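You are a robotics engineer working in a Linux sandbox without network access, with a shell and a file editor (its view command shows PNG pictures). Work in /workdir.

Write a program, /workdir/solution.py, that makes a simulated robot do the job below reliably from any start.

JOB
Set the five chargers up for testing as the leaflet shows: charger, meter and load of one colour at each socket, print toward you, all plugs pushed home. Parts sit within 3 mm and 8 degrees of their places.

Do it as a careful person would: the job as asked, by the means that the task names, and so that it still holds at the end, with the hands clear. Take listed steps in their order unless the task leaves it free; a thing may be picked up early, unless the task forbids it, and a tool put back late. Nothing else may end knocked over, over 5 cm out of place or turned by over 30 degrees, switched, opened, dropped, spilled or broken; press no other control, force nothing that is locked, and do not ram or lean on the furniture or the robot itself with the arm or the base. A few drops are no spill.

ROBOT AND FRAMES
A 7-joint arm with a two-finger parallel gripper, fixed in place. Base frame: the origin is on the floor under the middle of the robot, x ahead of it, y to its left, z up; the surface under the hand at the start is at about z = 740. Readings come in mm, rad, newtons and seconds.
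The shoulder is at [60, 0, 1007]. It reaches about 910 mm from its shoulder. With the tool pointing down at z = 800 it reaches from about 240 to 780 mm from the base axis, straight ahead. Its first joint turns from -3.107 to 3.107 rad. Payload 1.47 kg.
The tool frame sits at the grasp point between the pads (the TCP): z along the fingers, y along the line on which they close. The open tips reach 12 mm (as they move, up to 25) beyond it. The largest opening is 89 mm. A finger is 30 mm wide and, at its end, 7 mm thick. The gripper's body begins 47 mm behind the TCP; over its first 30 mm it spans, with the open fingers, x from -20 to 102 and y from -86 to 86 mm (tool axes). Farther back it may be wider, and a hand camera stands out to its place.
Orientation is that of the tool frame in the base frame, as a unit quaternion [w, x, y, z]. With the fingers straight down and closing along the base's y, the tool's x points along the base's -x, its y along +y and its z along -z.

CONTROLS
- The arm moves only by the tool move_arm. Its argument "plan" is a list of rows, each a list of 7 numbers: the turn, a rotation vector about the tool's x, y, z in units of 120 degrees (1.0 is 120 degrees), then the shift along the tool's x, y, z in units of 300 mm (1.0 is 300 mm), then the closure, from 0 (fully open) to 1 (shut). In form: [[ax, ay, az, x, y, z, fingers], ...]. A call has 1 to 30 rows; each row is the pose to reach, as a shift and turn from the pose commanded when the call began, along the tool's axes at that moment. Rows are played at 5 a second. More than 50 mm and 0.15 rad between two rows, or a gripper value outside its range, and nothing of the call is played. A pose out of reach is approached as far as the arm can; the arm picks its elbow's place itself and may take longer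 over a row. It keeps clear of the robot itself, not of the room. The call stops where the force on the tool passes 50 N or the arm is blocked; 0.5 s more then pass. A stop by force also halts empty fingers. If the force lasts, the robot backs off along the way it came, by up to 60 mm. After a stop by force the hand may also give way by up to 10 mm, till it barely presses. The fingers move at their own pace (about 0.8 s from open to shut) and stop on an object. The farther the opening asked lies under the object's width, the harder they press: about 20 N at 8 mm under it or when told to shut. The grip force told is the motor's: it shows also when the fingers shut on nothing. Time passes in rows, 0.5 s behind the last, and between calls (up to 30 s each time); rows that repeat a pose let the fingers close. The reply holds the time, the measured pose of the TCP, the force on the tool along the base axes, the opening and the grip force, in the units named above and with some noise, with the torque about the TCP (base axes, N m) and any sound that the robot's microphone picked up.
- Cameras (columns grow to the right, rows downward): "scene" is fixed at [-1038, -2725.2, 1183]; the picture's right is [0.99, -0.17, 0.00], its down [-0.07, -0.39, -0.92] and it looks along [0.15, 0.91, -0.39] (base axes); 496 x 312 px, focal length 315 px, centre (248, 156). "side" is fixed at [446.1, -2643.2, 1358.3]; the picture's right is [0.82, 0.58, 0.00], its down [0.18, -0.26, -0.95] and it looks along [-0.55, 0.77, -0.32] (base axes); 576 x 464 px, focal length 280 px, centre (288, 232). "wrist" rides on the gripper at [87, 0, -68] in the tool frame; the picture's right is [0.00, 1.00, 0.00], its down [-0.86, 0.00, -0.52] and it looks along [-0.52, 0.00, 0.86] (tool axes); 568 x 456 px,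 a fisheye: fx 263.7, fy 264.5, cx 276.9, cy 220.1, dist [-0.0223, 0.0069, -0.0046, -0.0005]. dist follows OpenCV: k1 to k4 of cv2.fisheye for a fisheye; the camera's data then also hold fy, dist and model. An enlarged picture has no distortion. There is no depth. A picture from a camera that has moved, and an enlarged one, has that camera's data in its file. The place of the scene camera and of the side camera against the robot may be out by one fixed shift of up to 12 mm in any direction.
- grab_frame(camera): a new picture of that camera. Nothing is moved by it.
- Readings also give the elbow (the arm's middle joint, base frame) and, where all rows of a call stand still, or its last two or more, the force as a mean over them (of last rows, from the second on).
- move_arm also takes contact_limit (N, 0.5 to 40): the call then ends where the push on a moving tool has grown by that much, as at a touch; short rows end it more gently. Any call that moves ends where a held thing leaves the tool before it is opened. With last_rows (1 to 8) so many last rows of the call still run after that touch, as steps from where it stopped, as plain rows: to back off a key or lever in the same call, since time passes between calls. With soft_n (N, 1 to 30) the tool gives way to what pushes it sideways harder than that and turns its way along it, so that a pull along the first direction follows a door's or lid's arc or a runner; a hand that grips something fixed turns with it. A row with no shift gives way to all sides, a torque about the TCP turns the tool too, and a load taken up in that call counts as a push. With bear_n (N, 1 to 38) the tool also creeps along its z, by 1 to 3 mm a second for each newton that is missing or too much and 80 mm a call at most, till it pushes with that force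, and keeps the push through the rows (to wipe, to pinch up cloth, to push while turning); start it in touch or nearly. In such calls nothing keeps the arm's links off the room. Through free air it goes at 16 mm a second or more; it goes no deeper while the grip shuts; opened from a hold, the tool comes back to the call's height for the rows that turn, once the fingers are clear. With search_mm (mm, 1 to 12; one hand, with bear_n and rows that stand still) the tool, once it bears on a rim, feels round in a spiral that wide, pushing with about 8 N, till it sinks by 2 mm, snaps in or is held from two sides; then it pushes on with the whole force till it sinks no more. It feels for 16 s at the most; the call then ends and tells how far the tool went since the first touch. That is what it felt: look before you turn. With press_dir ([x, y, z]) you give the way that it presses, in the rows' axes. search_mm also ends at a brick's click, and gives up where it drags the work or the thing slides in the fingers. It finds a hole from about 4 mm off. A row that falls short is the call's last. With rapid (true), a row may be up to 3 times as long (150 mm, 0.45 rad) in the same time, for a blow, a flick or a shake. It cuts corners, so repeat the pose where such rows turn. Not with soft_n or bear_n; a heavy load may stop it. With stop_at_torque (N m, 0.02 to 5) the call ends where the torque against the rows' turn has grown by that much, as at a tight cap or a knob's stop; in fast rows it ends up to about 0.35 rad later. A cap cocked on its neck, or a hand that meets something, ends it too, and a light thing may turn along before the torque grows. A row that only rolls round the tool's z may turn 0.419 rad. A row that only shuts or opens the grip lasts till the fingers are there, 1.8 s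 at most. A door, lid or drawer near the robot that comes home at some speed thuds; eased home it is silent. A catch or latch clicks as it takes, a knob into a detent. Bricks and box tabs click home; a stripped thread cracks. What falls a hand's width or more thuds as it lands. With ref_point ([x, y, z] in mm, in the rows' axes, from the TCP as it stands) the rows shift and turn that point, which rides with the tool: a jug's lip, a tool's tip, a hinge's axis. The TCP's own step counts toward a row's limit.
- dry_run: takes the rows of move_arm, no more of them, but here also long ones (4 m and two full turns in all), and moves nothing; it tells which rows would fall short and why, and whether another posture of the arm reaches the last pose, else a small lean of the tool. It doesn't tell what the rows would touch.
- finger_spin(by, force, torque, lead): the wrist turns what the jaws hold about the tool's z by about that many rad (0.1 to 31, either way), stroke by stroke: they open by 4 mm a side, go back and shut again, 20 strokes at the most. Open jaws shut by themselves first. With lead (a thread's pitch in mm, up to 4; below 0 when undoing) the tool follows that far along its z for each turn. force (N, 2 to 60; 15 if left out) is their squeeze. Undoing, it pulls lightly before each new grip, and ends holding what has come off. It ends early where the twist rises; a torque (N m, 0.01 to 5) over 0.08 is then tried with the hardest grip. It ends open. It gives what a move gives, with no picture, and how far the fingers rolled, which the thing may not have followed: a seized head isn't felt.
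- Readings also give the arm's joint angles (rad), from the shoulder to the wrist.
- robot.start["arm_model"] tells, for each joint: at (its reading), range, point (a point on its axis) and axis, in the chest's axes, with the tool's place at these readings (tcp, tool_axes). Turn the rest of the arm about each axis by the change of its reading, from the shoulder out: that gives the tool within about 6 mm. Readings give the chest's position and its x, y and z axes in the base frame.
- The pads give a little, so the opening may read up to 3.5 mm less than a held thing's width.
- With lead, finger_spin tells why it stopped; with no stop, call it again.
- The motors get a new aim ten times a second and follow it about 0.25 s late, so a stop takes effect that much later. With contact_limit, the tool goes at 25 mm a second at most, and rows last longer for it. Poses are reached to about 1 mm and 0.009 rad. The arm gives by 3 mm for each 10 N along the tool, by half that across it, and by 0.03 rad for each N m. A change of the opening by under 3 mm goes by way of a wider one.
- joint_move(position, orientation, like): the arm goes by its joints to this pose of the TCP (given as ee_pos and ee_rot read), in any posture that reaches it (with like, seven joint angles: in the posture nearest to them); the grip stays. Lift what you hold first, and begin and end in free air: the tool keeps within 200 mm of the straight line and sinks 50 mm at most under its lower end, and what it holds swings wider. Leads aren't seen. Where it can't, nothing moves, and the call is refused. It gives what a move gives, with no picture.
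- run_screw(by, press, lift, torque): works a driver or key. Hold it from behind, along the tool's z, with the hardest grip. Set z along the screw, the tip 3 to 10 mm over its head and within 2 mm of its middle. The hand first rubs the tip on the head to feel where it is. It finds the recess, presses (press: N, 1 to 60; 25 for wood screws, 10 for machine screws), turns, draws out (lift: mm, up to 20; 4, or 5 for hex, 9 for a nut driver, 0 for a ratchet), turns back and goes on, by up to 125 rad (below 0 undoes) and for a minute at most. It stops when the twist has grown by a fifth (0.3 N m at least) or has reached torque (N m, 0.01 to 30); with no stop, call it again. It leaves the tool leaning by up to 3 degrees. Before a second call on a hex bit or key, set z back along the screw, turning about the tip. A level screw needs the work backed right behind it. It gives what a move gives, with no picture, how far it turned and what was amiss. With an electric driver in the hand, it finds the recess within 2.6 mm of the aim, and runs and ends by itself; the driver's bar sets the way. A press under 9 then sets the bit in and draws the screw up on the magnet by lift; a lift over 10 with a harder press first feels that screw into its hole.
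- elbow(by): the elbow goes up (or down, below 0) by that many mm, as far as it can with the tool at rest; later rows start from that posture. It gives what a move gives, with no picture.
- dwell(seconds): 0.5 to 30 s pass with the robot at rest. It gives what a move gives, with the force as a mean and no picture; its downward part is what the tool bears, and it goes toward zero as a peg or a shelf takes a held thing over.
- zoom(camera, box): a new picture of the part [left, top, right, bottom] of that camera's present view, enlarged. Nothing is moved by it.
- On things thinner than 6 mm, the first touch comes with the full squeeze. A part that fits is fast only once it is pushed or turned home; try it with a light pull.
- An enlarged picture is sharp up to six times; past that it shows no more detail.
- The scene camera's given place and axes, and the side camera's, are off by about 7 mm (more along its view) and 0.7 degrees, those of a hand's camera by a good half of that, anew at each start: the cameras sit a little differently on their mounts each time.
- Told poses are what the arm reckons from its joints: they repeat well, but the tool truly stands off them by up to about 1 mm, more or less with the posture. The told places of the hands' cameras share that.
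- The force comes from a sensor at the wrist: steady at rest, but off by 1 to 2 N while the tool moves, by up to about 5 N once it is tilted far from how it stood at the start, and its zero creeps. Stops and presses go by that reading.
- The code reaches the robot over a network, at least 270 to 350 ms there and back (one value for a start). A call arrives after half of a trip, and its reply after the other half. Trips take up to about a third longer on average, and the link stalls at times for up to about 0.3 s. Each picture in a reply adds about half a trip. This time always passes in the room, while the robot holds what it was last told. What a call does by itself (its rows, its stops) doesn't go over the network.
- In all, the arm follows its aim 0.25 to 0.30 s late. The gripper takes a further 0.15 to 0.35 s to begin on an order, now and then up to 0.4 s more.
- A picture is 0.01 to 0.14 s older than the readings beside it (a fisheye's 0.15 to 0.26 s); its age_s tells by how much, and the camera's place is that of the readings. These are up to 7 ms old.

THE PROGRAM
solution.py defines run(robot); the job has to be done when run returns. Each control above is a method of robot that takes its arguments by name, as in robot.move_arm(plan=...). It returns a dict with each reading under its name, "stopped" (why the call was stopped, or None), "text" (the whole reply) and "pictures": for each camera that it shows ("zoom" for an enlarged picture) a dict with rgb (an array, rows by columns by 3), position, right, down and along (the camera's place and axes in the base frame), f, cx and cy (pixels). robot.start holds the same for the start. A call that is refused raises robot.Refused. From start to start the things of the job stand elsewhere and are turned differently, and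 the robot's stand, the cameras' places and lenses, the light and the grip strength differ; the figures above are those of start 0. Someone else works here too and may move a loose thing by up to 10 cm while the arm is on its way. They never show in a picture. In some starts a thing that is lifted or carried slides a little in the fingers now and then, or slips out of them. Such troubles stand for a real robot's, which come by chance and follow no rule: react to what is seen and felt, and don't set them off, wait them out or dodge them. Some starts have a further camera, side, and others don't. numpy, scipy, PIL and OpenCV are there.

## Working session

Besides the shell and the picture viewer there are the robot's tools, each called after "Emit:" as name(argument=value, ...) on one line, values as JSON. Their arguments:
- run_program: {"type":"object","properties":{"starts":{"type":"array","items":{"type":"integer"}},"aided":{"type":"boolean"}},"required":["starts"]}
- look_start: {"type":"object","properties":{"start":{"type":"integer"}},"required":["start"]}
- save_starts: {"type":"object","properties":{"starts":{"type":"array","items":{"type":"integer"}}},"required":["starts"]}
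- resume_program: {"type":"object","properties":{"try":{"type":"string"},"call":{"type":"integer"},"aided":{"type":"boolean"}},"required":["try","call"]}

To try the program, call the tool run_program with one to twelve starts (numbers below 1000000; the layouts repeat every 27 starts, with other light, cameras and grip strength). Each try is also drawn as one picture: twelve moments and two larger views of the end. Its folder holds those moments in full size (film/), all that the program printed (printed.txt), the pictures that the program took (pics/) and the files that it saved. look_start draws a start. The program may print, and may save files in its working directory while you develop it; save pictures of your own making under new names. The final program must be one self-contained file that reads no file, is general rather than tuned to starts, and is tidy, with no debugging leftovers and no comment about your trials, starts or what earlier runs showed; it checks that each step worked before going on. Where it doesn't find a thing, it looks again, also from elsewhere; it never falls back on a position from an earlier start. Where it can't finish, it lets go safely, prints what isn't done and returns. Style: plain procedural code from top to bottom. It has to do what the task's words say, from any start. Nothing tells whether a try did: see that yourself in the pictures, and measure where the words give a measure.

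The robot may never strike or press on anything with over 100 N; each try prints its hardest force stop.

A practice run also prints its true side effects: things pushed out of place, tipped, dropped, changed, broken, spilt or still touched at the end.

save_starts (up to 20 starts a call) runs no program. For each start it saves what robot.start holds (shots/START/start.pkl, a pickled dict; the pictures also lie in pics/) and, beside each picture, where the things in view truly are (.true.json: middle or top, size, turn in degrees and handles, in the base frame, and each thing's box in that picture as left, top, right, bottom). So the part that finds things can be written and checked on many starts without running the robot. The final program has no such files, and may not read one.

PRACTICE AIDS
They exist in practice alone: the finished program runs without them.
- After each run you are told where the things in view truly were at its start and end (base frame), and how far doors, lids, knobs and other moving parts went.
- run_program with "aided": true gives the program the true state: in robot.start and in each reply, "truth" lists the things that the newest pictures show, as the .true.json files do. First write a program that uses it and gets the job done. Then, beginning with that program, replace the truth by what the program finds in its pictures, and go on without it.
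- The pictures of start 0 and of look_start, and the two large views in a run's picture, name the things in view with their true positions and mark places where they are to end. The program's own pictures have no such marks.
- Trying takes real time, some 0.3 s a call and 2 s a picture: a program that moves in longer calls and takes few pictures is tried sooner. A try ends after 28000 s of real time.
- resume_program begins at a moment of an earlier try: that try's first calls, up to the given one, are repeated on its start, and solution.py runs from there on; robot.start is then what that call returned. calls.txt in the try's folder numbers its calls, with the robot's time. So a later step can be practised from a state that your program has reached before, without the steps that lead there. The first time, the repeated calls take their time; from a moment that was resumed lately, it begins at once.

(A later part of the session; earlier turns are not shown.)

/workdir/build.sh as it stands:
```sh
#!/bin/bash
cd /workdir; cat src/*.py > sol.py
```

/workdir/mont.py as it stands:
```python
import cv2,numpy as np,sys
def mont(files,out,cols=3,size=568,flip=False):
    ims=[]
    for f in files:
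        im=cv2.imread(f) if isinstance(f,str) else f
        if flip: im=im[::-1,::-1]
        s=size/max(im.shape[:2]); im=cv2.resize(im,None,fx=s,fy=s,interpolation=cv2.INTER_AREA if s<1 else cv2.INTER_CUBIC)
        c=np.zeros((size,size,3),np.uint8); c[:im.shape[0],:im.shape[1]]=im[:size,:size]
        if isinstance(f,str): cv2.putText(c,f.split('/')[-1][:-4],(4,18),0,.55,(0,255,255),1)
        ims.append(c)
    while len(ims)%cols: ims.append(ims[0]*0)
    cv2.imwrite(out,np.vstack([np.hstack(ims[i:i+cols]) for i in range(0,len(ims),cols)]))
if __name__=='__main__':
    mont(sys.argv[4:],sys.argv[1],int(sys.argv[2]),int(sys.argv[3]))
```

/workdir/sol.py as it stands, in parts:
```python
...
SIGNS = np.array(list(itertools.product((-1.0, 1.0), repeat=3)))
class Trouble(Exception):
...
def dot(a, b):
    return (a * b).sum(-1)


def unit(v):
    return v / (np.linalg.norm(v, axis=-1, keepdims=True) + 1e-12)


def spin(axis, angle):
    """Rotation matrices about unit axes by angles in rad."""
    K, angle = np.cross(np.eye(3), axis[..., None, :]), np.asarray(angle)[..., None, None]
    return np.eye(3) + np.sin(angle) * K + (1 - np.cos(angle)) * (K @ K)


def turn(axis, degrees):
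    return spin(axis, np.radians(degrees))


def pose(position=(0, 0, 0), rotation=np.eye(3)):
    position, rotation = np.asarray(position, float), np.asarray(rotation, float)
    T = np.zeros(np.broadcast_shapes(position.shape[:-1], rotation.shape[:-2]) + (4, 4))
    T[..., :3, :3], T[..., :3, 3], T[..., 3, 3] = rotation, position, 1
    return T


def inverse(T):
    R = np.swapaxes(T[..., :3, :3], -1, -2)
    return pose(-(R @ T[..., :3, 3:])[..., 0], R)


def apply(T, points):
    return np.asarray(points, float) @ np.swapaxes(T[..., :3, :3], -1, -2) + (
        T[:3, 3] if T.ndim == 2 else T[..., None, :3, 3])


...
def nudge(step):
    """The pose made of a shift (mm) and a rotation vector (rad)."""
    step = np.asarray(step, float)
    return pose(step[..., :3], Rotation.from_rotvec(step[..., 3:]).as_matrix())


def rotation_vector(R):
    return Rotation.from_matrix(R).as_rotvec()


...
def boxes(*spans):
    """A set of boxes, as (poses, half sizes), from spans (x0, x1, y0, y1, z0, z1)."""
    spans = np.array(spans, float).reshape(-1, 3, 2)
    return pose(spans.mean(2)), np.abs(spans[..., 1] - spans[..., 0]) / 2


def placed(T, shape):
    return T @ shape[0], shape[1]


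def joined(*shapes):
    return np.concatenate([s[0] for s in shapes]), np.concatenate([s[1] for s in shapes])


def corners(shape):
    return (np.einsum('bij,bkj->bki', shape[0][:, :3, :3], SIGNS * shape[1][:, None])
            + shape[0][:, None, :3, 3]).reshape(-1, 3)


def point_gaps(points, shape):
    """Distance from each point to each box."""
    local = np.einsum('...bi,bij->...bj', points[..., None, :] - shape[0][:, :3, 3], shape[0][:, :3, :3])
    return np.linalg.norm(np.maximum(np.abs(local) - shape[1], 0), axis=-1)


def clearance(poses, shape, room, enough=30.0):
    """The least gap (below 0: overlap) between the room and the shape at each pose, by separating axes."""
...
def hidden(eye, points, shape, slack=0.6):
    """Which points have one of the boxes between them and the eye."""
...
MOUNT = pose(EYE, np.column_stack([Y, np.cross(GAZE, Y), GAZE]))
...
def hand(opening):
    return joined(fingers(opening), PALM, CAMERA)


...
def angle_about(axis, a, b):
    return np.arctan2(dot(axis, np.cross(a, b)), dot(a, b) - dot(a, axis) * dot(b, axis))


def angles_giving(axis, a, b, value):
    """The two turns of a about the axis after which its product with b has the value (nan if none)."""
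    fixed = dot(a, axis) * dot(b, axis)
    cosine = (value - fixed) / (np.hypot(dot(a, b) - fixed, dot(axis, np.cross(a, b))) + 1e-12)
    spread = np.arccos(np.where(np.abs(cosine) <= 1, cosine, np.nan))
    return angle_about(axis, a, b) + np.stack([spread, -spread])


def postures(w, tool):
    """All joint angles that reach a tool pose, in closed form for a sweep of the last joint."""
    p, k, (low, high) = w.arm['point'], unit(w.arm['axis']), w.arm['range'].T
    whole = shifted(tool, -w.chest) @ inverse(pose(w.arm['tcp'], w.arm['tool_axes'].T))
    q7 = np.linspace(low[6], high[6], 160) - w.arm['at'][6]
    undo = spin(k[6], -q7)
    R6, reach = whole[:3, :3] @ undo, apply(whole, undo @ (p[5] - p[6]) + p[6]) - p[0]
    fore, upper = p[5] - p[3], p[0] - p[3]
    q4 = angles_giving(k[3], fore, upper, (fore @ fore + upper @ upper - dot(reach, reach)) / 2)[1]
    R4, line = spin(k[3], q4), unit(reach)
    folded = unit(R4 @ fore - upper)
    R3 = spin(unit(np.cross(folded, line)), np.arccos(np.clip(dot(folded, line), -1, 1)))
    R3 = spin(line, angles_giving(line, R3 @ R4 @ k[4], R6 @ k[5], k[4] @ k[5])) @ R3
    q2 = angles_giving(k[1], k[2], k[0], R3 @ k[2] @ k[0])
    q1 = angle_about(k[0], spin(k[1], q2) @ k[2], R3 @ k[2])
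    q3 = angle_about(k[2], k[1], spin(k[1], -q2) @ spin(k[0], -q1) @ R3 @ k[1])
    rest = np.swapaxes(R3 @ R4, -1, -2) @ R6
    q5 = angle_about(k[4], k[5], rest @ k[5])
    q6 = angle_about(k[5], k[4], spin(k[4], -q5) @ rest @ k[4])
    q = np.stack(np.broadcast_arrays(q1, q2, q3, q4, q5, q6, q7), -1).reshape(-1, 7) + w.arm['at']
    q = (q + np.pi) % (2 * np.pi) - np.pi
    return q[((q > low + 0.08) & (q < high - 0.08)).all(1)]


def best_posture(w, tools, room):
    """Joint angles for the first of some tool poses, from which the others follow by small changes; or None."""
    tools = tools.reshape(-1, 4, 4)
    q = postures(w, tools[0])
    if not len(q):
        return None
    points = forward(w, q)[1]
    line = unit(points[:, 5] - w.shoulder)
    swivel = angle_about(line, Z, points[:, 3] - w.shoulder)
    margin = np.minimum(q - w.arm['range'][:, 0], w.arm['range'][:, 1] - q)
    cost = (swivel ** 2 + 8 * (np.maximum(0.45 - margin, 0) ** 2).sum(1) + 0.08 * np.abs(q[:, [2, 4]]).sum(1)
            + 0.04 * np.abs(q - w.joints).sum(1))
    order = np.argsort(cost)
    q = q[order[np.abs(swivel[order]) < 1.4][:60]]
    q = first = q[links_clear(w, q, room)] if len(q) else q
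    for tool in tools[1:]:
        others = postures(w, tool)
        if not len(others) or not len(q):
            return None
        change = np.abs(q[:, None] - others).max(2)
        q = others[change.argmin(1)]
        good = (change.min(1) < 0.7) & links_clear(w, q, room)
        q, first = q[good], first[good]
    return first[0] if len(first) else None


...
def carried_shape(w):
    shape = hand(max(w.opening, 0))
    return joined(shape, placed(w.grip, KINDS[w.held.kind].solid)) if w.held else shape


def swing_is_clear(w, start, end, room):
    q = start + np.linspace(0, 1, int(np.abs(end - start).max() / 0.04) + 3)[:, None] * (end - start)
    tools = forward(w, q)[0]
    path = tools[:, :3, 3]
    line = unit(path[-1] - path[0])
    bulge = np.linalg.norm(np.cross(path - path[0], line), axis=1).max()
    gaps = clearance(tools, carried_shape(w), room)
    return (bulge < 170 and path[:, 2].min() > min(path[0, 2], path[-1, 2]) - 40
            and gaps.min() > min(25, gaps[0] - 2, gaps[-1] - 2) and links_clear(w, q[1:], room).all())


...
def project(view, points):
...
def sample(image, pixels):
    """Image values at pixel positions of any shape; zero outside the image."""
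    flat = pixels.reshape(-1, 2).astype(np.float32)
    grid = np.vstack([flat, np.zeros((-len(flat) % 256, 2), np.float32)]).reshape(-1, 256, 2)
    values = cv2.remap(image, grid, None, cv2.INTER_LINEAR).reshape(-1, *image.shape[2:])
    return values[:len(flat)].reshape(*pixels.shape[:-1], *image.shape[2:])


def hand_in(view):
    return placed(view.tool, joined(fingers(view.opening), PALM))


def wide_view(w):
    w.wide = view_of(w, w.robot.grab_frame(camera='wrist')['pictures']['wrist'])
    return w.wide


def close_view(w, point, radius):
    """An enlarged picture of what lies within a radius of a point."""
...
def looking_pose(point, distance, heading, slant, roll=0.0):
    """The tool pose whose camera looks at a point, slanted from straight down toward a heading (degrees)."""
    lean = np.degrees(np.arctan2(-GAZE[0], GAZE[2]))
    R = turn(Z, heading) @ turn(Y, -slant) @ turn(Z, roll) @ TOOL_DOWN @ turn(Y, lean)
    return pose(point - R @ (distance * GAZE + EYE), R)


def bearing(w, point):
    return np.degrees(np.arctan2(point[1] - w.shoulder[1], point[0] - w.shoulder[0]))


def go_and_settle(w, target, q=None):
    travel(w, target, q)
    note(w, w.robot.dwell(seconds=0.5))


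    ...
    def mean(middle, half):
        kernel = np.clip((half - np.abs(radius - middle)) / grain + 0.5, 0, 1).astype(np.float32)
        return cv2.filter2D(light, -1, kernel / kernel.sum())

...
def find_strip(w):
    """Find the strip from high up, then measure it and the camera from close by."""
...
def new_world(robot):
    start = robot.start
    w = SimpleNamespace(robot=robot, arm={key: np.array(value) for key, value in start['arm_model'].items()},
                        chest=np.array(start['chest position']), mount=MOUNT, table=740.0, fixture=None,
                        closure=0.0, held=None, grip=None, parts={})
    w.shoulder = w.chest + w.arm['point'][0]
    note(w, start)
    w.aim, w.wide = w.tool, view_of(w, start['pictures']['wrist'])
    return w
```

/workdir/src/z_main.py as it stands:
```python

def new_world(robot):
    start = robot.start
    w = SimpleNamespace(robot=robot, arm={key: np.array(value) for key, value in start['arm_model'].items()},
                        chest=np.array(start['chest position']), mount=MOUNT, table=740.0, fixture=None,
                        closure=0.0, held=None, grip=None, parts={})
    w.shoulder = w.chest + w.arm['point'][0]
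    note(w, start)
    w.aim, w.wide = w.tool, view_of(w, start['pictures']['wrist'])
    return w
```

```bash
cd /workdir/runs/011_start5; grep -v "mean force" printed.txt | head -34 | cut -c1-150; tail -8 calls.txt; ls pics | grep png | tail -20 | tr '\n' ' '; f=($(ls pics/*zoom.png)); python3 ../../mont.py ../../v/a.png 4 430 ${f[@]:12:3} ${f[@]:15:1} ${f[@]:19:3} ${f[@]:22:5}
```

```text
strip 0 0.3874446
calib 0.11282106118167994 [3, 3, 3, 3, 3, 3, 3, 3]
[401.8 380.2 739.9] [ 84.5   0.9 -67.7]
red wall charger -45.0
at [-64.9 235.   68.8] [-0.1 -0.1  0.1] [0.01, -0.02, 0.0] 51.9 0.1 None 
closed [-64.9 235.2  69.1] [-0.1 -0.3  0.1] [0.03, -0.02, -0.01] 36.1 27.9 None 
lift [-65.5 234.6  89.5] [ 0.  -0.3 -0.5] [0.04, 0.01, 0.0] 36.1 27.4 None 
up [-65.3 234.8 198.9] [ 0.  -0.1 -0.7] [0.02, 0.01, -0.01] 36.1 27.7 None 
hover [ -0.    0.5 115.2] [ 0.1  0.  -0.6] [-0.01, 0.01, -0.01] 36.1 28.1 None 
[-0.2  0.6  1.1  2.  -0.6  1.  -2.7]
h20 [  0.    0.1 110. ] [ 0.1 -0.2 -0.3] [0.04, 0.02, 0.0] 36.1 27.3 None 
h18 [  0.3   0.3 107.8] [ 0.  -0.1 -0.4] [0.01, 0.0, 0.0] 36.1 27.4 None 
h16 [  0.    0.1 106.6] [ 0.1 -0.2 -0.3] [0.02, 0.02, -0.01] 36.1 27.5 None 
h14 [  0.3   0.5 104.7] [ 0.1 -0.4  0.3] [0.02, 0.01, -0.02] 36.1 28.0 None 
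h12 [  0.2   0.3 103.5] [-0.5 -1.2  3.4] [-0.03, 0.06, -0.01] 36.1 27.2 None 
h10 [  0.4   0.5 102.7] [-1.1 -1.6  5. ] [-0.07, 0.07, -0.01] 36.1 27.5 None 
h8 [ -0.    0.3 100. ] [-1.6 -0.7  4.2] [-0.05, 0.12, -0.02] 36.1 28.0 None 
h6 [ 0.3  0.4 98.3] [-1.2 -1.4  4.3] [-0.06, 0.1, 0.0] 36.1 27.6 None 
h4 [ 0.3  0.3 96.7] [-1.6 -2.   5.7] [-0.07, 0.1, -0.02] 36.1 27.1 None 
h2 [ 0.3  0.5 96.2] [-2.  -3.   8.3] [-0.12, 0.13, -0.03] 36.1 27.9 None 
h0 [ 0.5  0.5 95.5] [-3.4 -3.3 12.1] [-0.19, 0.2, -0.05] 36.1 27.6 None 
h-2 [ 0.6  0.8 94.8] [-3.2 -5.2 14.5] [-0.27, 0.19, -0.02] 36.1 27.8 None 
h-4 [ 0.5  0.8 94.4] [-3.4 -4.3 16.6] [-0.23, 0.2, -0.04] 36.1 27.8 None 
h-6 [ 0.4  0.8 90.6] [-3.7 -4.3 13.7] [-0.2, 0.17, -0.04] 36.1 27.4 None 
   > heard: snap
h-8 [ 0.5  0.8 90.2] [-4.4 -5.9 17.2] [-0.18, 0.21, -0.04] 36.1 28.2 None 
rest [ 0.1  0.8 90.2] [ 0.5  2.4 -0.2] [0.11, -0.06, -0.03] 36.1 28.1 None 
pull [ 0.1  0.6 90.2] [ 0.3  3.3 -4. ] [0.11, -0.11, -0.04] 36.1 27.2 None 
red usb meter -45.0
at [-150.2 -129.7   67. ] [ 0.1 -0.2 -0.1] [0.03, 0.02, 0.0] 40.0 0.1 None 
closed [-150.2 -129.9   67.1] [ 0.  -0.2  0. ] [0.03, 0.01, 0.0] 24.0 27.9 None 
lift [-149.7 -129.7   87. ] [ 0.  -0.1 -0.3] [0.01, 0.01, 0.0] 24.0 28.0 None 
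up [-149.9 -129.8  196.7] [-0.1 -0.1 -0.3] [0.02, -0.01, -0.01] 24.0 27.5 None 
hover [  0.1   0.3 156.9] [-0.1 -0.2 -0.3] [0.02, -0.01, 0.0] 24.0 27.1 None 
130 241.9 s move_arm
131 244.0 s move_arm
132 246.5 s move_arm
133 248.4 s move_arm
134 250.5 s move_arm
135 251.8 s dwell
136 252.1 s zoom
137 256.5 s joint_move
036_zoom.png 040_zoom.png 043_zoom.png 047_zoom.png 051_zoom.png 061_zoom.png 065_zoom.png 085_zoom.png 095_zoom.png 099_zoom.png 103_zoom.png 107_zoom.png 120_zoom.png 124_zoom.png 136_zoom.png 146_zoom.png 150_zoom.png 154_zoom.png 157_zoom.png 166_zoom.png 
```

View /workdir/v/a.png

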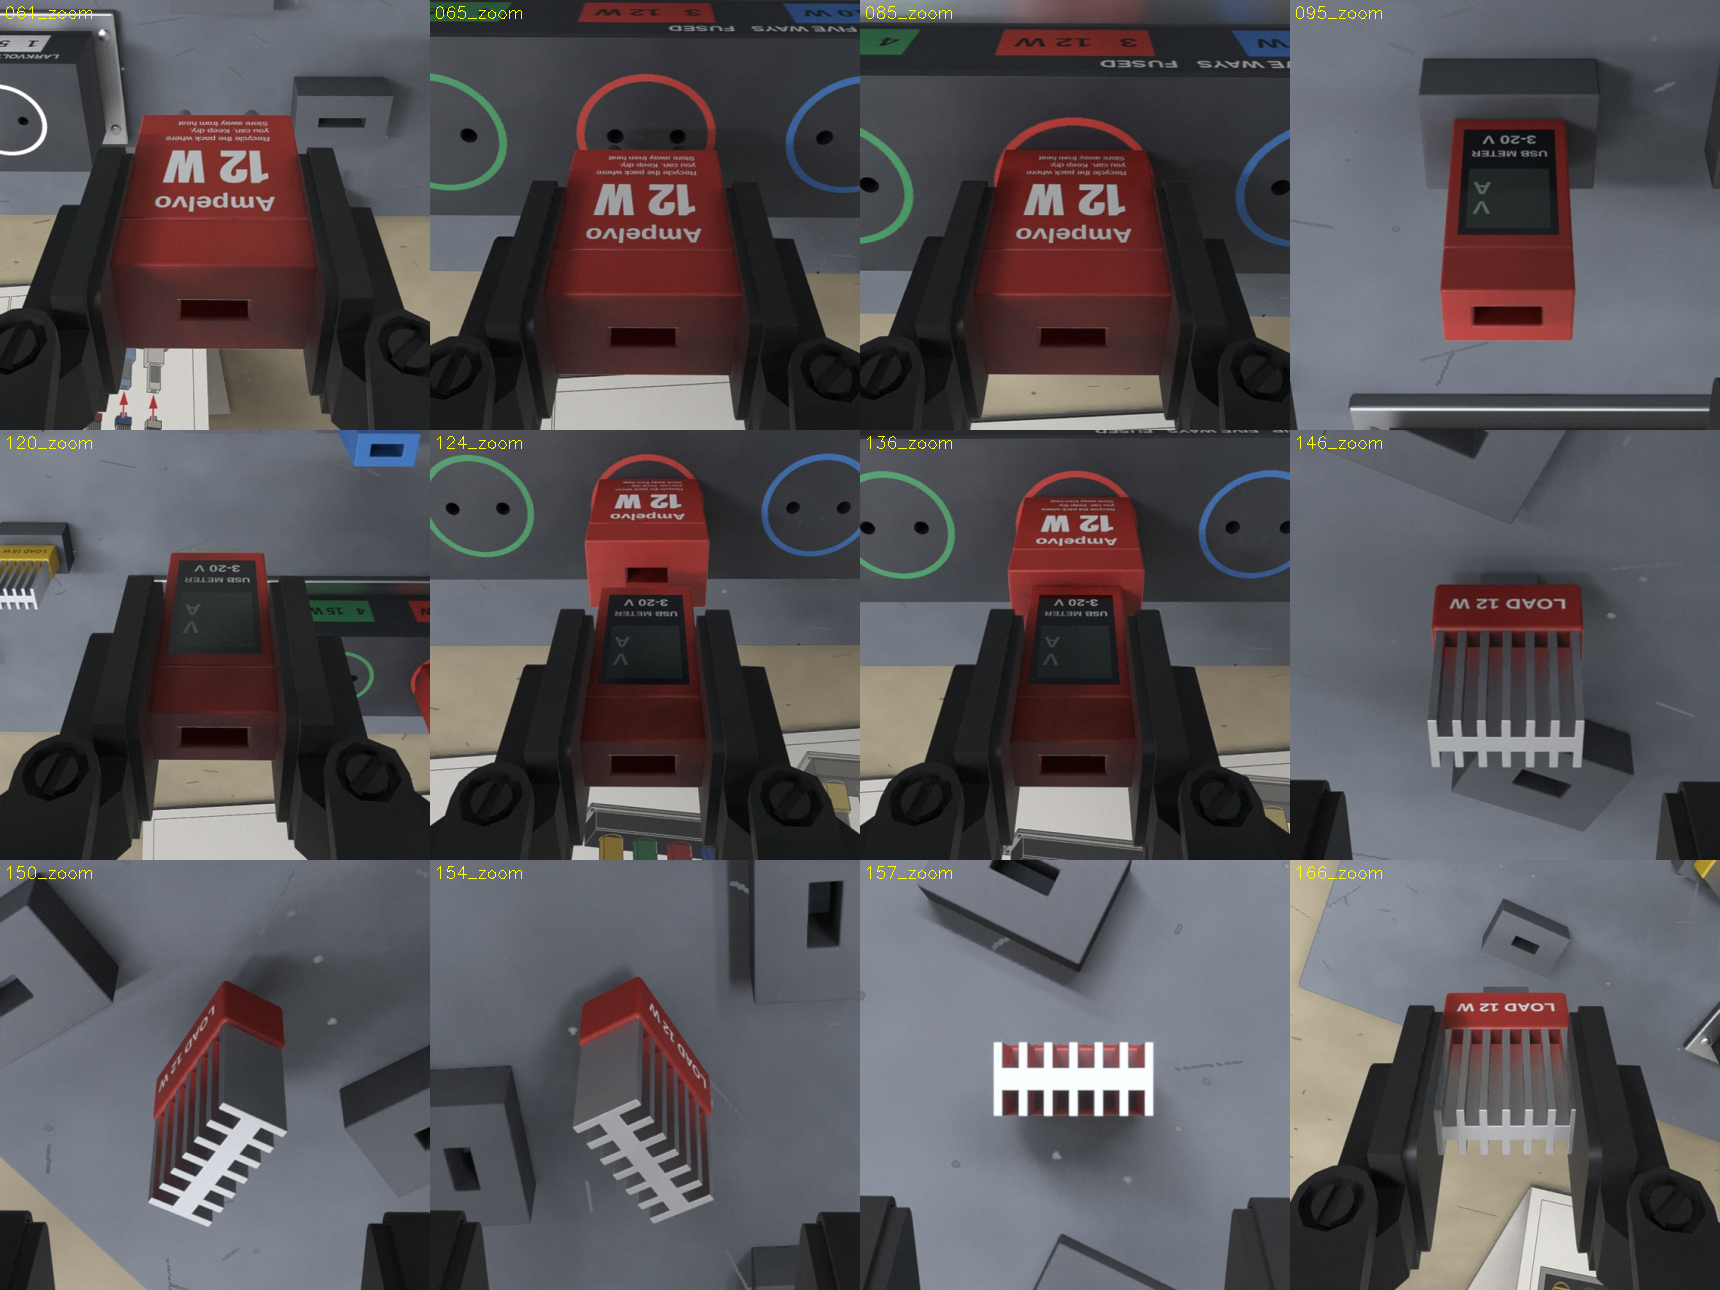

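```bash
cd /workdir; cat > src/b_models.py <<'E'

# ---------------------------------------------------------------- the equipment
# Fixture frame: origin on the table under the middle socket, x away from the robot, y to the left.
# Part frame: origin where the plug leaves the body, z away from the plug, x across, the print toward -y.

COLOURS = ('red', 'green', 'blue', 'yellow', 'white')
STRIP_TOP = 50.0
RING_RADIUS = 20.0
SOCKETS = 64.0 * np.array([2, 1, 0, -1, -2])
HOLDERS = {'charger': [(-150, 235), (-150, 365), (-65, 235), (-65, 365), (15, 300)],
           'meter': [(-150, y) for y in (130, 65, 0, -65, -130)],
           'load': [(-150, -235), (-150, -360), (-65, -235), (-65, -360), (15, -300)]}
HOLDER_SIZE = {'charger': (17, 25, 29), 'meter': (13, 19, 22), 'load': (13, 19, 22)}
BOARD_TOP = 8.0
BOARD = boxes((-215, 105, -400, 400, 0, BOARD_TOP))
STRIP = boxes((-32, 32, -168, 168, 8, STRIP_TOP), (-42, 42, -180, 180, 8, 13))
BLOCKS = boxes(*[(x - a, x + a, y - b, y + b, BOARD_TOP, top)
                 for kind, (a, b, top) in HOLDER_SIZE.items() for x, y in HOLDERS[kind]])
TABLE = boxes((-1500, 1500, -1500, 1500, -100, 0))
FACING = turn(Z, -90)
PAINT, METAL, SCREEN = range(3)


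def line(start, end, normal_a, normal_b, radius=0.0, side=0.0):
    """Samples along an edge: point, direction, the normals of its two faces, its rounding, its side."""
    start, end = np.array(start, float), np.array(end, float)
    count = max(1, round(np.linalg.norm(end - start) / 2.5))
    return [[*(start + (end - start) * (i + 0.5) / count), *unit(end - start), *normal_a, *normal_b, radius, side]
            for i in range(count)]


def box_lines(span, radius=0.0):
    limits, lines = np.reshape(span, (3, 2)) + [radius, -radius], []
    for axis, a, b in itertools.product(range(3), (0, 1), (0, 1)):
        i, j = (axis + 1) % 3, (axis + 2) % 3
        ends = np.zeros((2, 3))
        ends[:, axis], ends[:, i], ends[:, j] = limits[axis], limits[i, a], limits[j, b]
        lines += line(*ends, (2 * a - 1) * np.eye(3)[i], (2 * b - 1) * np.eye(3)[j], radius)
    return lines


def outline(points, normal):
    return sum((line(a, b, normal, normal) for a, b in zip(points, [*points[1:], points[0]])), [])


def port_lines(height):
    return outline([(-6.4, -2.8, height), (6.4, -2.8, height), (6.4, 2.8, height), (-6.4, 2.8, height)], Z)


def box_patches(span, finish, without=()):
    """Samples over a box's faces: point, normal times area, finish."""
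    limits, patches = np.reshape(span, (3, 2)), []
    for axis, end in itertools.product(range(3), (0, 1)):
        if (axis, end) in without:
            continue
        counts = np.maximum(2, np.rint((limits[:, 1] - limits[:, 0]) / 6)).astype(int)
        ticks = [low + (high - low) * (np.arange(n) + 0.5) / n for (low, high), n in zip(limits, counts)]
        ticks[axis], cell = [limits[axis, end]], (limits[:, 1] - limits[:, 0]) / counts
        area = (2 * end - 1) * np.eye(3)[axis] * np.prod(cell) / cell[axis]
        patches += [[*point, *area, finish] for point in itertools.product(*ticks)]
    return patches


def charger_model():
    body = (-18, 18, -12, 12, 0, 46)
    pins = sum((line((x, 0, -16.5), (x, 0, 0), -Z, -Z, 2.0, side) for x in (-9.5, 9.5) for side in (-1, 1)), [])
    return SimpleNamespace(height=46.0, plug=19.0, push=26.0, grip_zone=body, label=(-12, 12, 6, 30),
                           body=boxes(body), solid=boxes(body, (-11.5, 11.5, -2, 2, -19, 0)), opaque=boxes(body),
                           lines=np.array(box_lines(body, 0.5) + port_lines(46) + pins),
                           patches=np.array(box_patches(body, PAINT)))


def meter_model():
    body, plug = (-12, 12, -7, 7, 0, 50), (-6, 6, -2.25, 2.25, -10, 0)
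    screen = outline([(-10, -7, 2), (10, -7, 2), (10, -7, 37), (-10, -7, 37)], -Y)
    patches = np.array(box_patches(body, PAINT))
    patches[(patches[:, 4] < 0) & (patches[:, 2] < 37), 6] = SCREEN
    return SimpleNamespace(height=50.0, plug=10.0, push=12.0, grip_zone=body, label=(-8, 8, 5, 34),
                           body=boxes(body), solid=boxes(body, plug), opaque=boxes(body, plug), patches=patches,
                           lines=np.array(box_lines(body, 0.5) + port_lines(50) + screen + box_lines(plug)))


def load_model():
    collar, sink, plug = (-15, 15, -7, 7, 0, 12), (-14, 14, -6.5, 6.5, 12, 38), (-6, 6, -2.25, 2.25, -10, 0)
    fins = [(x - 0.75, x + 0.75, -6.5, 6.5, 12, 38) for x in np.linspace(-13.25, 13.25, 7)]
    core = (-13.25, 13.25, -2, 2, 12, 38)
    lines = np.array(sum((box_lines(fin) for fin in fins), []))
    lines = lines[(lines[:, 2] > 12.1) & ((np.abs(lines[:, 1]) > 2.2) | (np.abs(lines[:, 0]) > 13.9))]
    lines = lines[(np.abs(lines[:, 0]) > 13.9) | (lines[:, 2] > 37.9) | (np.abs(lines[:, 2] % 7.8 - 4) < 1.3)]
    spine = [line((x - 1, y, 38), (x + 1, y, 38), Z, Z)[0] for x in np.linspace(-11.04, 11.04, 6) for y in (-2, 2)]
    return SimpleNamespace(height=38.0, plug=10.0, push=12.0, grip_zone=(-14, 14, -6.5, 6.5, 12, 38),
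                           label=(-12, 12, 3.5, 8.5), body=boxes(collar, sink), solid=boxes(collar, sink, plug),
                           opaque=boxes(collar, core, plug, *fins),
                           lines=np.array([*box_lines(collar, 0.8), *lines, *spine, *box_lines(plug)]),
                           patches=np.array(box_patches(collar, PAINT, [(2, 1)]) + box_patches(sink, METAL, [(2, 0)])))


KINDS = {'charger': charger_model(), 'meter': meter_model(), 'load': load_model()}


def loose_shapes(w, without=None):
    """The boxes of all parts whose places are known, but for the one in the hand."""
    return [placed(part.pose, KINDS[part.kind].solid) for part in w.parts.values()
            if part.pose is not None and part is not without and part is not w.held]


def obstacles(w, without=None):
    if w.fixture is None:
        return placed(pose([0, 0, w.table + 100]), TABLE)
    fixed = placed(w.fixture, joined(TABLE, BOARD, STRIP, BLOCKS, w.leaflet))
    return joined(fixed, *loose_shapes(w, without))


def leaflet_shape(right, left):
    """The leaning leaflet with room to spare, between two places along the strip."""
    slope = pose([115, 0, 0], turn(Y, 26))
    return placed(slope, boxes((0, 100, right, left, -60, 315)))

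E
cat > src/e_see.py <<'E'

# ---------------------------------------------------------------- seeing the parts

HUES = {'red': (2, 16, 0.45), 'green': (135, 35, 0.3), 'blue': (210, 22, 0.35), 'yellow': (45, 11, 0.63)}


def ramp(value, low, high):
    return np.clip((value - low) / (high - low), 0, 1)


def colour_maps(w, rgb):
    """For each colour, and for 'dark', how well each pixel fits it, with the board taken as grey."""
    hue, saturation, value = cv2.split(cv2.cvtColor((rgb / w.grey).astype(np.float32), cv2.COLOR_RGB2HSV))
    maps = {name: ramp(-np.abs((hue - middle + 180) % 360 - 180), -spread - 6, -spread)
            * ramp(saturation, least - 0.07, least + 0.07) * ramp(value, 0.15, 0.3)
            for name, (middle, spread, least) in HUES.items()}
    maps['white'] = ramp(-saturation, -0.33, -0.23) * ramp(value, 1.3, 1.7)
    maps['dark'] = ramp(-value, -0.8, -0.55)
    return maps


def covered(view, shape, grow=0):
    """The pixels on which a set of boxes shows."""
    mask = np.zeros(view.rgb.shape[:2], np.uint8)
    edges = np.array([(a, b) for a in range(8) for b in range(a) if np.abs(SIGNS[a] - SIGNS[b]).sum() == 2])
    for points in corners(shape).reshape(-1, 8, 3):
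        ends = points[edges]
        points = (ends[:, :1] + np.linspace(0, 1, 9)[:, None] * (ends[:, 1:] - ends[:, :1])).reshape(-1, 3)
        points = points[(points - view.camera[:3, 3]) @ view.camera[:3, 2] > 15]
        if len(points) > 2:
            hull = cv2.convexHull(np.clip(project(view, points), -9000, 9000).astype(np.int32))
            cv2.fillConvexPoly(mask, hull, 1)
    return cv2.dilate(mask, np.ones((2 * grow + 1, 2 * grow + 1), np.uint8)) > 0


def evidence(w, view, part, near):
    """Small maps that tell how much each pixel speaks for a surface: lit or shaded paint or metal, or a screen."""
    scale = np.linalg.norm(near - view.camera[:3, 3]) / view.f[0] / 0.8
    small = SimpleNamespace(**vars(view))
    small.rgb = cv2.resize(view.rgb, None, fx=scale, fy=scale, interpolation=cv2.INTER_AREA)
    small.f, small.centre = view.f * scale, (view.centre + 0.5) * scale - 0.5
    maps = colour_maps(w, small.rgb)
    own, shine = [cv2.morphologyEx(maps[name], cv2.MORPH_CLOSE, np.ones((5, 5))) for name in (part.colour, 'white')]
    taken = np.any([covered(small, shape, 1) for shape in [hand_in(view), *loose_shapes(w, part)]], 0)
    others = np.max([maps[name] for name in HUES if name != part.colour], 0)
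    doubt = np.where(taken, 0.1, np.where(covered(small, placed(w.fixture, joined(STRIP, BLOCKS))), 0.3, 1))
    doubt, worth = doubt * (1 - 0.7 * others), np.where(taken, 0.25, 1)
    table = ramp(small.rgb[..., 0] / w.grey[0] / (small.rgb[..., 2] / w.grey[2] + 1e-3), 1.45, 1.7) * (1 - own)
    lit = worth * own - 0.8 * doubt * (1 - own)
    shaded = worth * own - doubt * (1 - own) * (0.1 + 0.5 * table) if part.colour == 'white' else lit
    metal = worth * np.maximum(shine, 0.3 * own) - doubt * (1 - np.maximum(shine, own)) * 0.08
    screen = 0.4 * worth * maps['dark'] - 0.5 * doubt * (1 - maps['dark'])
    layers = np.stack([shaded, lit, metal, metal, screen, screen]).astype(np.float32)
    small.layers = np.stack([cv2.GaussianBlur(layer, (0, 0), 1.6) for layer in layers])
    small.layers[:, [0, -1]] = small.layers[:, :, [0, -1]] = 0
    return small


def area_score(maps, model, poses):
    """How much area (square mm, a view) of fitting colour each pose of a model covers, less what doesn't fit."""
    points = np.c_[model.patches[:, :3], np.ones(len(model.patches))].T.astype(np.float32)
    areas = model.patches[:, 3:6].T.astype(np.float32)
    upward = poses[:, 2, :3].astype(np.float32) @ unit(areas.T).T > 0.6
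    layer, total = 2 * model.patches[:, 6].astype(np.int32) + upward, 0
    for view in maps:
        local = (inverse(view.camera) @ poses)[:, :3].astype(np.float32)
        x, y, z = np.swapaxes(local @ points, 0, 1)
        height, width = view.layers.shape[1:]
        column = np.clip(x / z * np.float32(view.f[0]) + np.float32(view.centre[0] + 0.5), 0, width - 1)
        row = np.clip(y / z * np.float32(view.f[1]) + np.float32(view.centre[1] + 0.5), 0, height - 1)
        seen = np.maximum(-(unit(local[:, None, :, 3]) @ local[:, :, :3])[:, 0] @ areas, 0)
        total = total + dot(seen, view.layers[layer, row.astype(np.int32), column.astype(np.int32)])
    return total / len(maps)


def climb(w, maps, model, poses, rounds, freedom=None):
    """Improve poses by random trials, each by itself, keeping the better ones; rounds are (keep, mm, rad)."""
    middle = pose([0, 0, model.height / 2])
    scores = area_score(maps, model, poses)
    for keep, reach, twist in rounds:
        best = np.argsort(-scores)[:keep]
        poses, scores = poses[best], scores[best]
        for _ in range(4):
            steps = w.dice.normal(size=(len(poses), 10, 6)) * np.repeat([reach, twist], 3)
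            steps *= w.dice.uniform(0.2, 1, steps.shape[:2] + (1,)) * (1 if freedom is None else freedom)
            trials = poses[:, None] @ middle @ nudge(steps.reshape(-1, 6)).reshape(-1, 10, 4, 4) @ inverse(middle)
            tried = area_score(maps, model, trials.reshape(-1, 4, 4)).reshape(-1, 10)
            rows, pick = np.arange(len(poses)), tried.argmax(1)
            better = tried[rows, pick] > scores
            poses[better], scores[better] = trials[rows, pick][better], tried[rows, pick][better]
    return poses[np.argsort(-scores)]


def find_edges(view, model, T, blockers, leeway):
    """Match a model's visible edges to the picture: points, their directions across, offsets (mm), strengths."""
    if not hasattr(view, 'tones'):
        view.tones = cv2.GaussianBlur(np.log(view.rgb + 20), (0, 0), 1.0)
    eye, lines = apply(inverse(T), view.camera[:3, 3]), model.lines
    ray = unit(lines[:, :3] - eye)
    across = np.cross(lines[:, 3:6], ray)
    front = np.stack([dot(ray, lines[:, 6:9]), dot(ray, lines[:, 9:12])]) < -0.02
    keep = (front.any(0) | (lines[:, 13] != 0)) & (np.linalg.norm(across, axis=1) > 0.3)
    across, outward = unit(across), lines[:, 6:9] + lines[:, 9:12]
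    side = np.where(lines[:, 13] != 0, lines[:, 13], np.sign(dot(across, outward)) * ~front.all(0))
    points = lines[:, :3] + (side * lines[:, 12])[:, None] * across
    keep &= ~hidden(eye, points + (lines[:, 13] == 0)[:, None] * outward * (lines[:, 12:13] + 0.05), model.opaque, 0.3)
    points, along, across = apply(T, points[keep]), lines[keep, 3:6] @ T[:3, :3].T, across[keep] @ T[:3, :3].T
    pixels = project(view, points)
    keep = ((pixels > 12) & (pixels < len(view.rgb) - 12)).all(1) & ~hidden(view.camera[:3, 3], points, blockers)
    points, along, across, pixels = points[keep], along[keep], across[keep], pixels[keep]
    if not len(points):
        return points, across, np.zeros(0), np.zeros(0)
    grain = 0.15
    offsets = grain * np.arange(-int(leeway / grain) - 2, int(leeway / grain) + 3)
    grid = (pixels[:, None, None] + offsets[:, None, None] * (project(view, points + across) - pixels)[:, None, None]
            + np.linspace(-1, 1, 5)[:, None] * (project(view, points + along) - pixels)[:, None, None])
    profile = sample(view.tones, np.clip(grid, 0, len(view.rgb) - 1)).mean(2)
    slope = np.linalg.norm(profile[:, 2:] - profile[:, :-2], axis=2) / (2 * grain)
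    before, here, after = slope[:, :-2], slope[:, 1:-1], slope[:, 2:]
    strength = np.where((here >= before) & (here > after), ramp(here, 0.08, 0.35), 0)
    pick = (strength * np.sqrt(here) * np.exp(-(offsets[2:-2] / leeway) ** 2 * 1.5)).argmax(1)
    at = np.arange(len(points)), pick
    bend = np.minimum(before[at] - 2 * here[at] + after[at], -1e-6)
    fine = np.clip(0.5 * (before[at] - after[at]) / bend, -0.5, 0.5)
    return points, across, offsets[2:-2][pick] + grain * fine, strength[at]


def fit_edges(views, model, T, room, leeways=(2.4, 1.6, 1.0, 0.6), stiffness=np.zeros(6)):
    """Refine a pose on the edges in the views. Returns it, with the number of edge samples found and expected."""
    first, middle = T, pose([0, 0, model.height / 2])
    close = point_gaps(T[:3, 3], room) < 110
    blockers = [joined(hand_in(view), (room[0][close], room[1][close])) for view in views]
    for leeway in leeways:
        found = [find_edges(view, model, T, shape, leeway) for view, shape in zip(views, blockers)]
        points, across, offsets, strength = map(np.concatenate, zip(*found))
        points, across = apply(inverse(T @ middle), points), across @ T[:3, :3]
        J = np.hstack([across, np.cross(points, across) / 20])
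        drift = inverse(first @ middle) @ T @ middle
        drift, step = np.r_[drift[:3, 3], 20 * rotation_vector(drift[:3, :3])], np.zeros(6)
        for spread in (leeway, leeway / 2, leeway / 3, leeway / 4):
            weights = strength / (1 + ((offsets - J @ step) / spread) ** 2) ** 2
            step = np.linalg.solve((J.T * weights) @ J + np.diag(stiffness + 0.05),
                                   (J.T * weights) @ offsets - stiffness * drift)
        T = T @ middle @ nudge([*step[:3], *step[3:] / 20]) @ inverse(middle)
    return T, (strength * ramp(-np.abs(offsets - J @ step), -0.5, -0.2)).sum(), len(offsets)


def half_turn(model, axis):
    middle = pose([0, 0, model.height / 2])
    return middle @ pose(rotation=turn(axis, 180)) @ inverse(middle)


def same_outline(model, A, B, reach=2.5):
    """Whether two poses put the body in the same place, whichever way its print faces."""
    a, b = corners(placed(A, model.body)), corners(placed(B, model.body))
    return np.linalg.norm(a[:, None] - b, axis=2).min(1).max() < reach


def recognise(w, views, part, near):
    """The best pose of a part near a point, but for the side of its print, and how well (0 to 1) it fits."""
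    model, room = KINDS[part.kind], obstacles(w, part)
    maps = [evidence(w, view, part, near) for view in views]
    resting = [turn(Z, heading) @ R for heading in range(0, 360, 15)
               for R in (np.eye(3), turn(X, 90), turn(X, -90), turn(Y, 90))]
    rotations = np.concatenate([np.tile(resting, (25, 1, 1)), Rotation.random(2400, w.dice).as_matrix()])
    centres = near + w.dice.normal(size=(len(rotations), 3)) * 11
    poses = pose(centres - rotations @ [0, 0, model.height / 2], rotations)
    poses = climb(w, maps, model, poses, [(220, 6, 0.2), (130, 3, 0.15), (90, 2, 0.1), (60, 1, 0.05)])
    guesses = [] if part.pose is None else [part.pose]
    for T in poses:
        if len(guesses) < 12 and not any(same_outline(model, T, other, 4) for other in guesses):
            guesses.append(T)

    def judged(T, leeways):
        T, found, expected = fit_edges(views, model, T, room, leeways)
        sunk = max(0, -clearance(T, model.body, room)[0] - 1.5) + max(0, w.table - corners(placed(T, model.solid))[:, 2].min() - 1.5)
        afloat = max(0, clearance(T, model.solid, room)[0] - 2.5)
        area = area_score(maps, model, T[None])[0]
        score = (found - 0.35 * expected) / len(views) + area / 25 - 3 * min(sunk, 10) - min(afloat, 10)
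        return score, T, found / max(expected, 1), area

    ranked = sorted((judged(T, (3.0, 2.0, 1.2, 0.6)) for T in guesses), key=lambda entry: -entry[0])
    flips = [pose()] if part.kind == 'load' else [pose(), half_turn(model, Y)]
    flips += [flip @ half_turn(model, Z) for flip in flips if part.kind == 'meter']
    finals = [judged(entry[1] @ flip, (1.5, 1.0, 0.6)) for entry in ranked[:3] for flip in flips]
    finals.sort(key=lambda entry: -entry[0])
    w.debug = finals
    return finals[0][1:]


def ink(w, view, part, T):
    """How much of the label's place on a part's -y face is inked, or None where the view doesn't show it."""
    model = KINDS[part.kind]
    x0, x1, z0, z1 = model.label
    xs, zs = np.meshgrid(np.arange(x0, x1, 0.4), np.arange(z0, z1, 0.4))
    points = apply(T, np.stack([xs.ravel(), np.full(xs.size, model.solid[1][0, 1] * -1 - 0.1), zs.ravel()], 1))
    eye, pixels = view.camera[:3, 3], project(view, points)
    clear = ~hidden(eye, points, joined(hand_in(view), obstacles(w, part)))
    clear &= ((pixels > 2) & (pixels < len(view.rgb) - 2)).all(1)
    if clear.mean() < 0.6 or unit(eye - points.mean(0)) @ T[:3, 1] > -0.25:
        return None
    tones = np.log(sample(cv2.GaussianBlur(view.rgb, (0, 0), 0.7), pixels) + 20)
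    if part.kind == 'meter':
        rim = apply(T, [[x, -7.1, z] for x in (-6, 0, 6) for z in (42, 46)])
        paint = np.median(np.log(sample(view.rgb, project(view, rim)) + 20).max(1))
        return float(np.mean(tones[clear].max(1) < paint - 0.4))
    ground = ndimage.median_filter(tones.reshape(*xs.shape, 3), (1, 25, 1)).reshape(-1, 3)
    return float(np.mean(np.abs(tones - ground).max(1)[clear] > 0.22))

E
cat > src/f_find.py <<'E'

# ---------------------------------------------------------------- finding the parts

def in_reach(w, tool, margin=25.0):
    """Joint angles for a tool pose in free air, or None."""
    room = obstacles(w)
    return best_posture(w, tool, room) if clearance(tool, carried_shape(w), room)[0] > margin else None


def vantage(w, point, distance, heading, slant):
    """The nearest posture from which the camera sees a point along a direction, as (tool, joints); or None."""
    options = []
    for roll in (0, 35, -35, 70, -70, 110, -110):
        tool = looking_pose(point, distance, heading, slant, roll)
        q = in_reach(w, tool) if corners(placed(tool, carried_shape(w)))[:, 2].min() > w.table + 88 else None
        if q is not None:
            options.append((np.abs(q - w.joints).max() + 0.3 * abs(q[2]) + abs(roll) / 200, len(options), tool, q))
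    return min(options)[2:] if options else None


def survey(w, middles):
    """Wide pictures of the table around some points of the fixture's frame."""
    views = []
    for x, y in middles:
        point = apply(w.fixture, [x, y, 20])
        for side, slant in ((-70, 22), (70, 22)):
            stations = (vantage(w, point, 300, bearing(w, point) + side * share, slant + lean)
                        for share, lean in ((1, 0), (0.5, 10), (0.3, 22)))
            station = next(filter(None, stations), None)
            if station:
                go_and_settle(w, *station)
                views.append(wide_view(w))
    return views


def look_around(w, point, part=None, count=3, taken=()):
    """Close pictures of a place from directions that are far apart and little hidden."""
    room, ahead, views = obstacles(w, part), bearing(w, point), list(taken)
    probes = point + 9 * SIGNS
    probes = probes[point_gaps(probes, room).min(1) > 0]
    options = [(ahead + side, slant) for side in range(-180, 180, 30) for slant in (15, 40)]
    while len(views) < count and options:
        def merit(option):
            eye = (looking_pose(point, 220, *option) @ MOUNT)[:3, 3]
            spread = [np.linalg.norm(unit(eye - point) - unit(view.camera[:3, 3] - point)) for view in views]
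            blocked = hidden(eye, probes, room).mean() if len(probes) else 0
            return min(spread + [0.9]) - blocked + option[1] / 200 - abs(option[0] - ahead) / 700
        option = max(options, key=merit)
        options.remove(option)
        station = vantage(w, point, 220, *option)
        if station:
            go_and_settle(w, *station)
            views.append(close_view(w, point, 62))
    return views

E
python3 - <<'E'
s=open('/workdir/src/z_main.py').read()
s=s.replace("parts={})","parts={}, leaflet=leaflet_shape(-420, 420),\n                        dice=np.random.default_rng(0))")
open('/workdir/src/z_main.py','w').write(s)
s=open('/workdir/src/c_arm.py').read()
s=s.replace("""    line = unit(points[:, 5] - w.shoulder)
    swivel = angle_about(line, Z,""","""    swivel = angle_about(unit(points[:, 5] - w.shoulder), Z,""").replace("R4, line = spin","R4, out = spin").replace("np.cross(folded, line)), np.arccos(np.clip(dot(folded, line)","np.cross(folded, out)), np.arccos(np.clip(dot(folded, out)").replace("spin(line, angles_giving(line,","spin(out, angles_giving(out,").replace("    line = unit(path[-1] - path[0])\n    bulge = np.linalg.norm(np.cross(path - path[0], line), axis=1).max()","    bulge = np.linalg.norm(np.cross(path - path[0], unit(path[-1] - path[0])), axis=1).max()")
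open('/workdir/src/c_arm.py','w').write(s)
E
./build.sh; cat > solution.py <<'E'
import sys; sys.path.insert(0,'/workdir')
from sol import *
import sol,pickle,time,builtins
def run(robot):
    t0=time.time()
    w=new_world(robot); truth={}
    old=sol.note
    def note2(w,r):
        for t in r.get('truth') or []: truth[t['name']]=t
        return old(w,r)
    sol.note=note2
    find_strip(w)
    w.leaflet=leaflet_shape(-300,300)
    sv=survey(w,[(-50,y) for y in (360,120,-120,-360)])
    note2(w,robot.dwell(seconds=.5))
    close={}
    for n,t in sorted(truth.items(),key=lambda e:apply(inverse(w.fixture),e[1]['centre'])[1]):
        if 'wall charger' in n or 'load' in n or ('meter' in n and (t['tilt']!=0 or n.startswith('white'))):
            try: close[n]=look_around(w,np.array(t['centre'])+w.dice.normal(size=3)*4)
            except Trouble as e: print(n,e)
    for v in sv+sum(close.values(),[])+[s[0] for s in w.sightings]: v.rgb=v.rgb.astype(np.uint8)
    w.robot=None; pickle.dump((w,sv,close,truth),open('d.pkl','wb'))
    print(len(sv),[len(c) for c in close.values()],time.time()-t0)
E
python3 -c "
import sol
for k,m in sol.KINDS.items(): print(k,len(m.lines),len(m.patches))"
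```

```text
charger 206 208
meter 238 112
load 320 104
```

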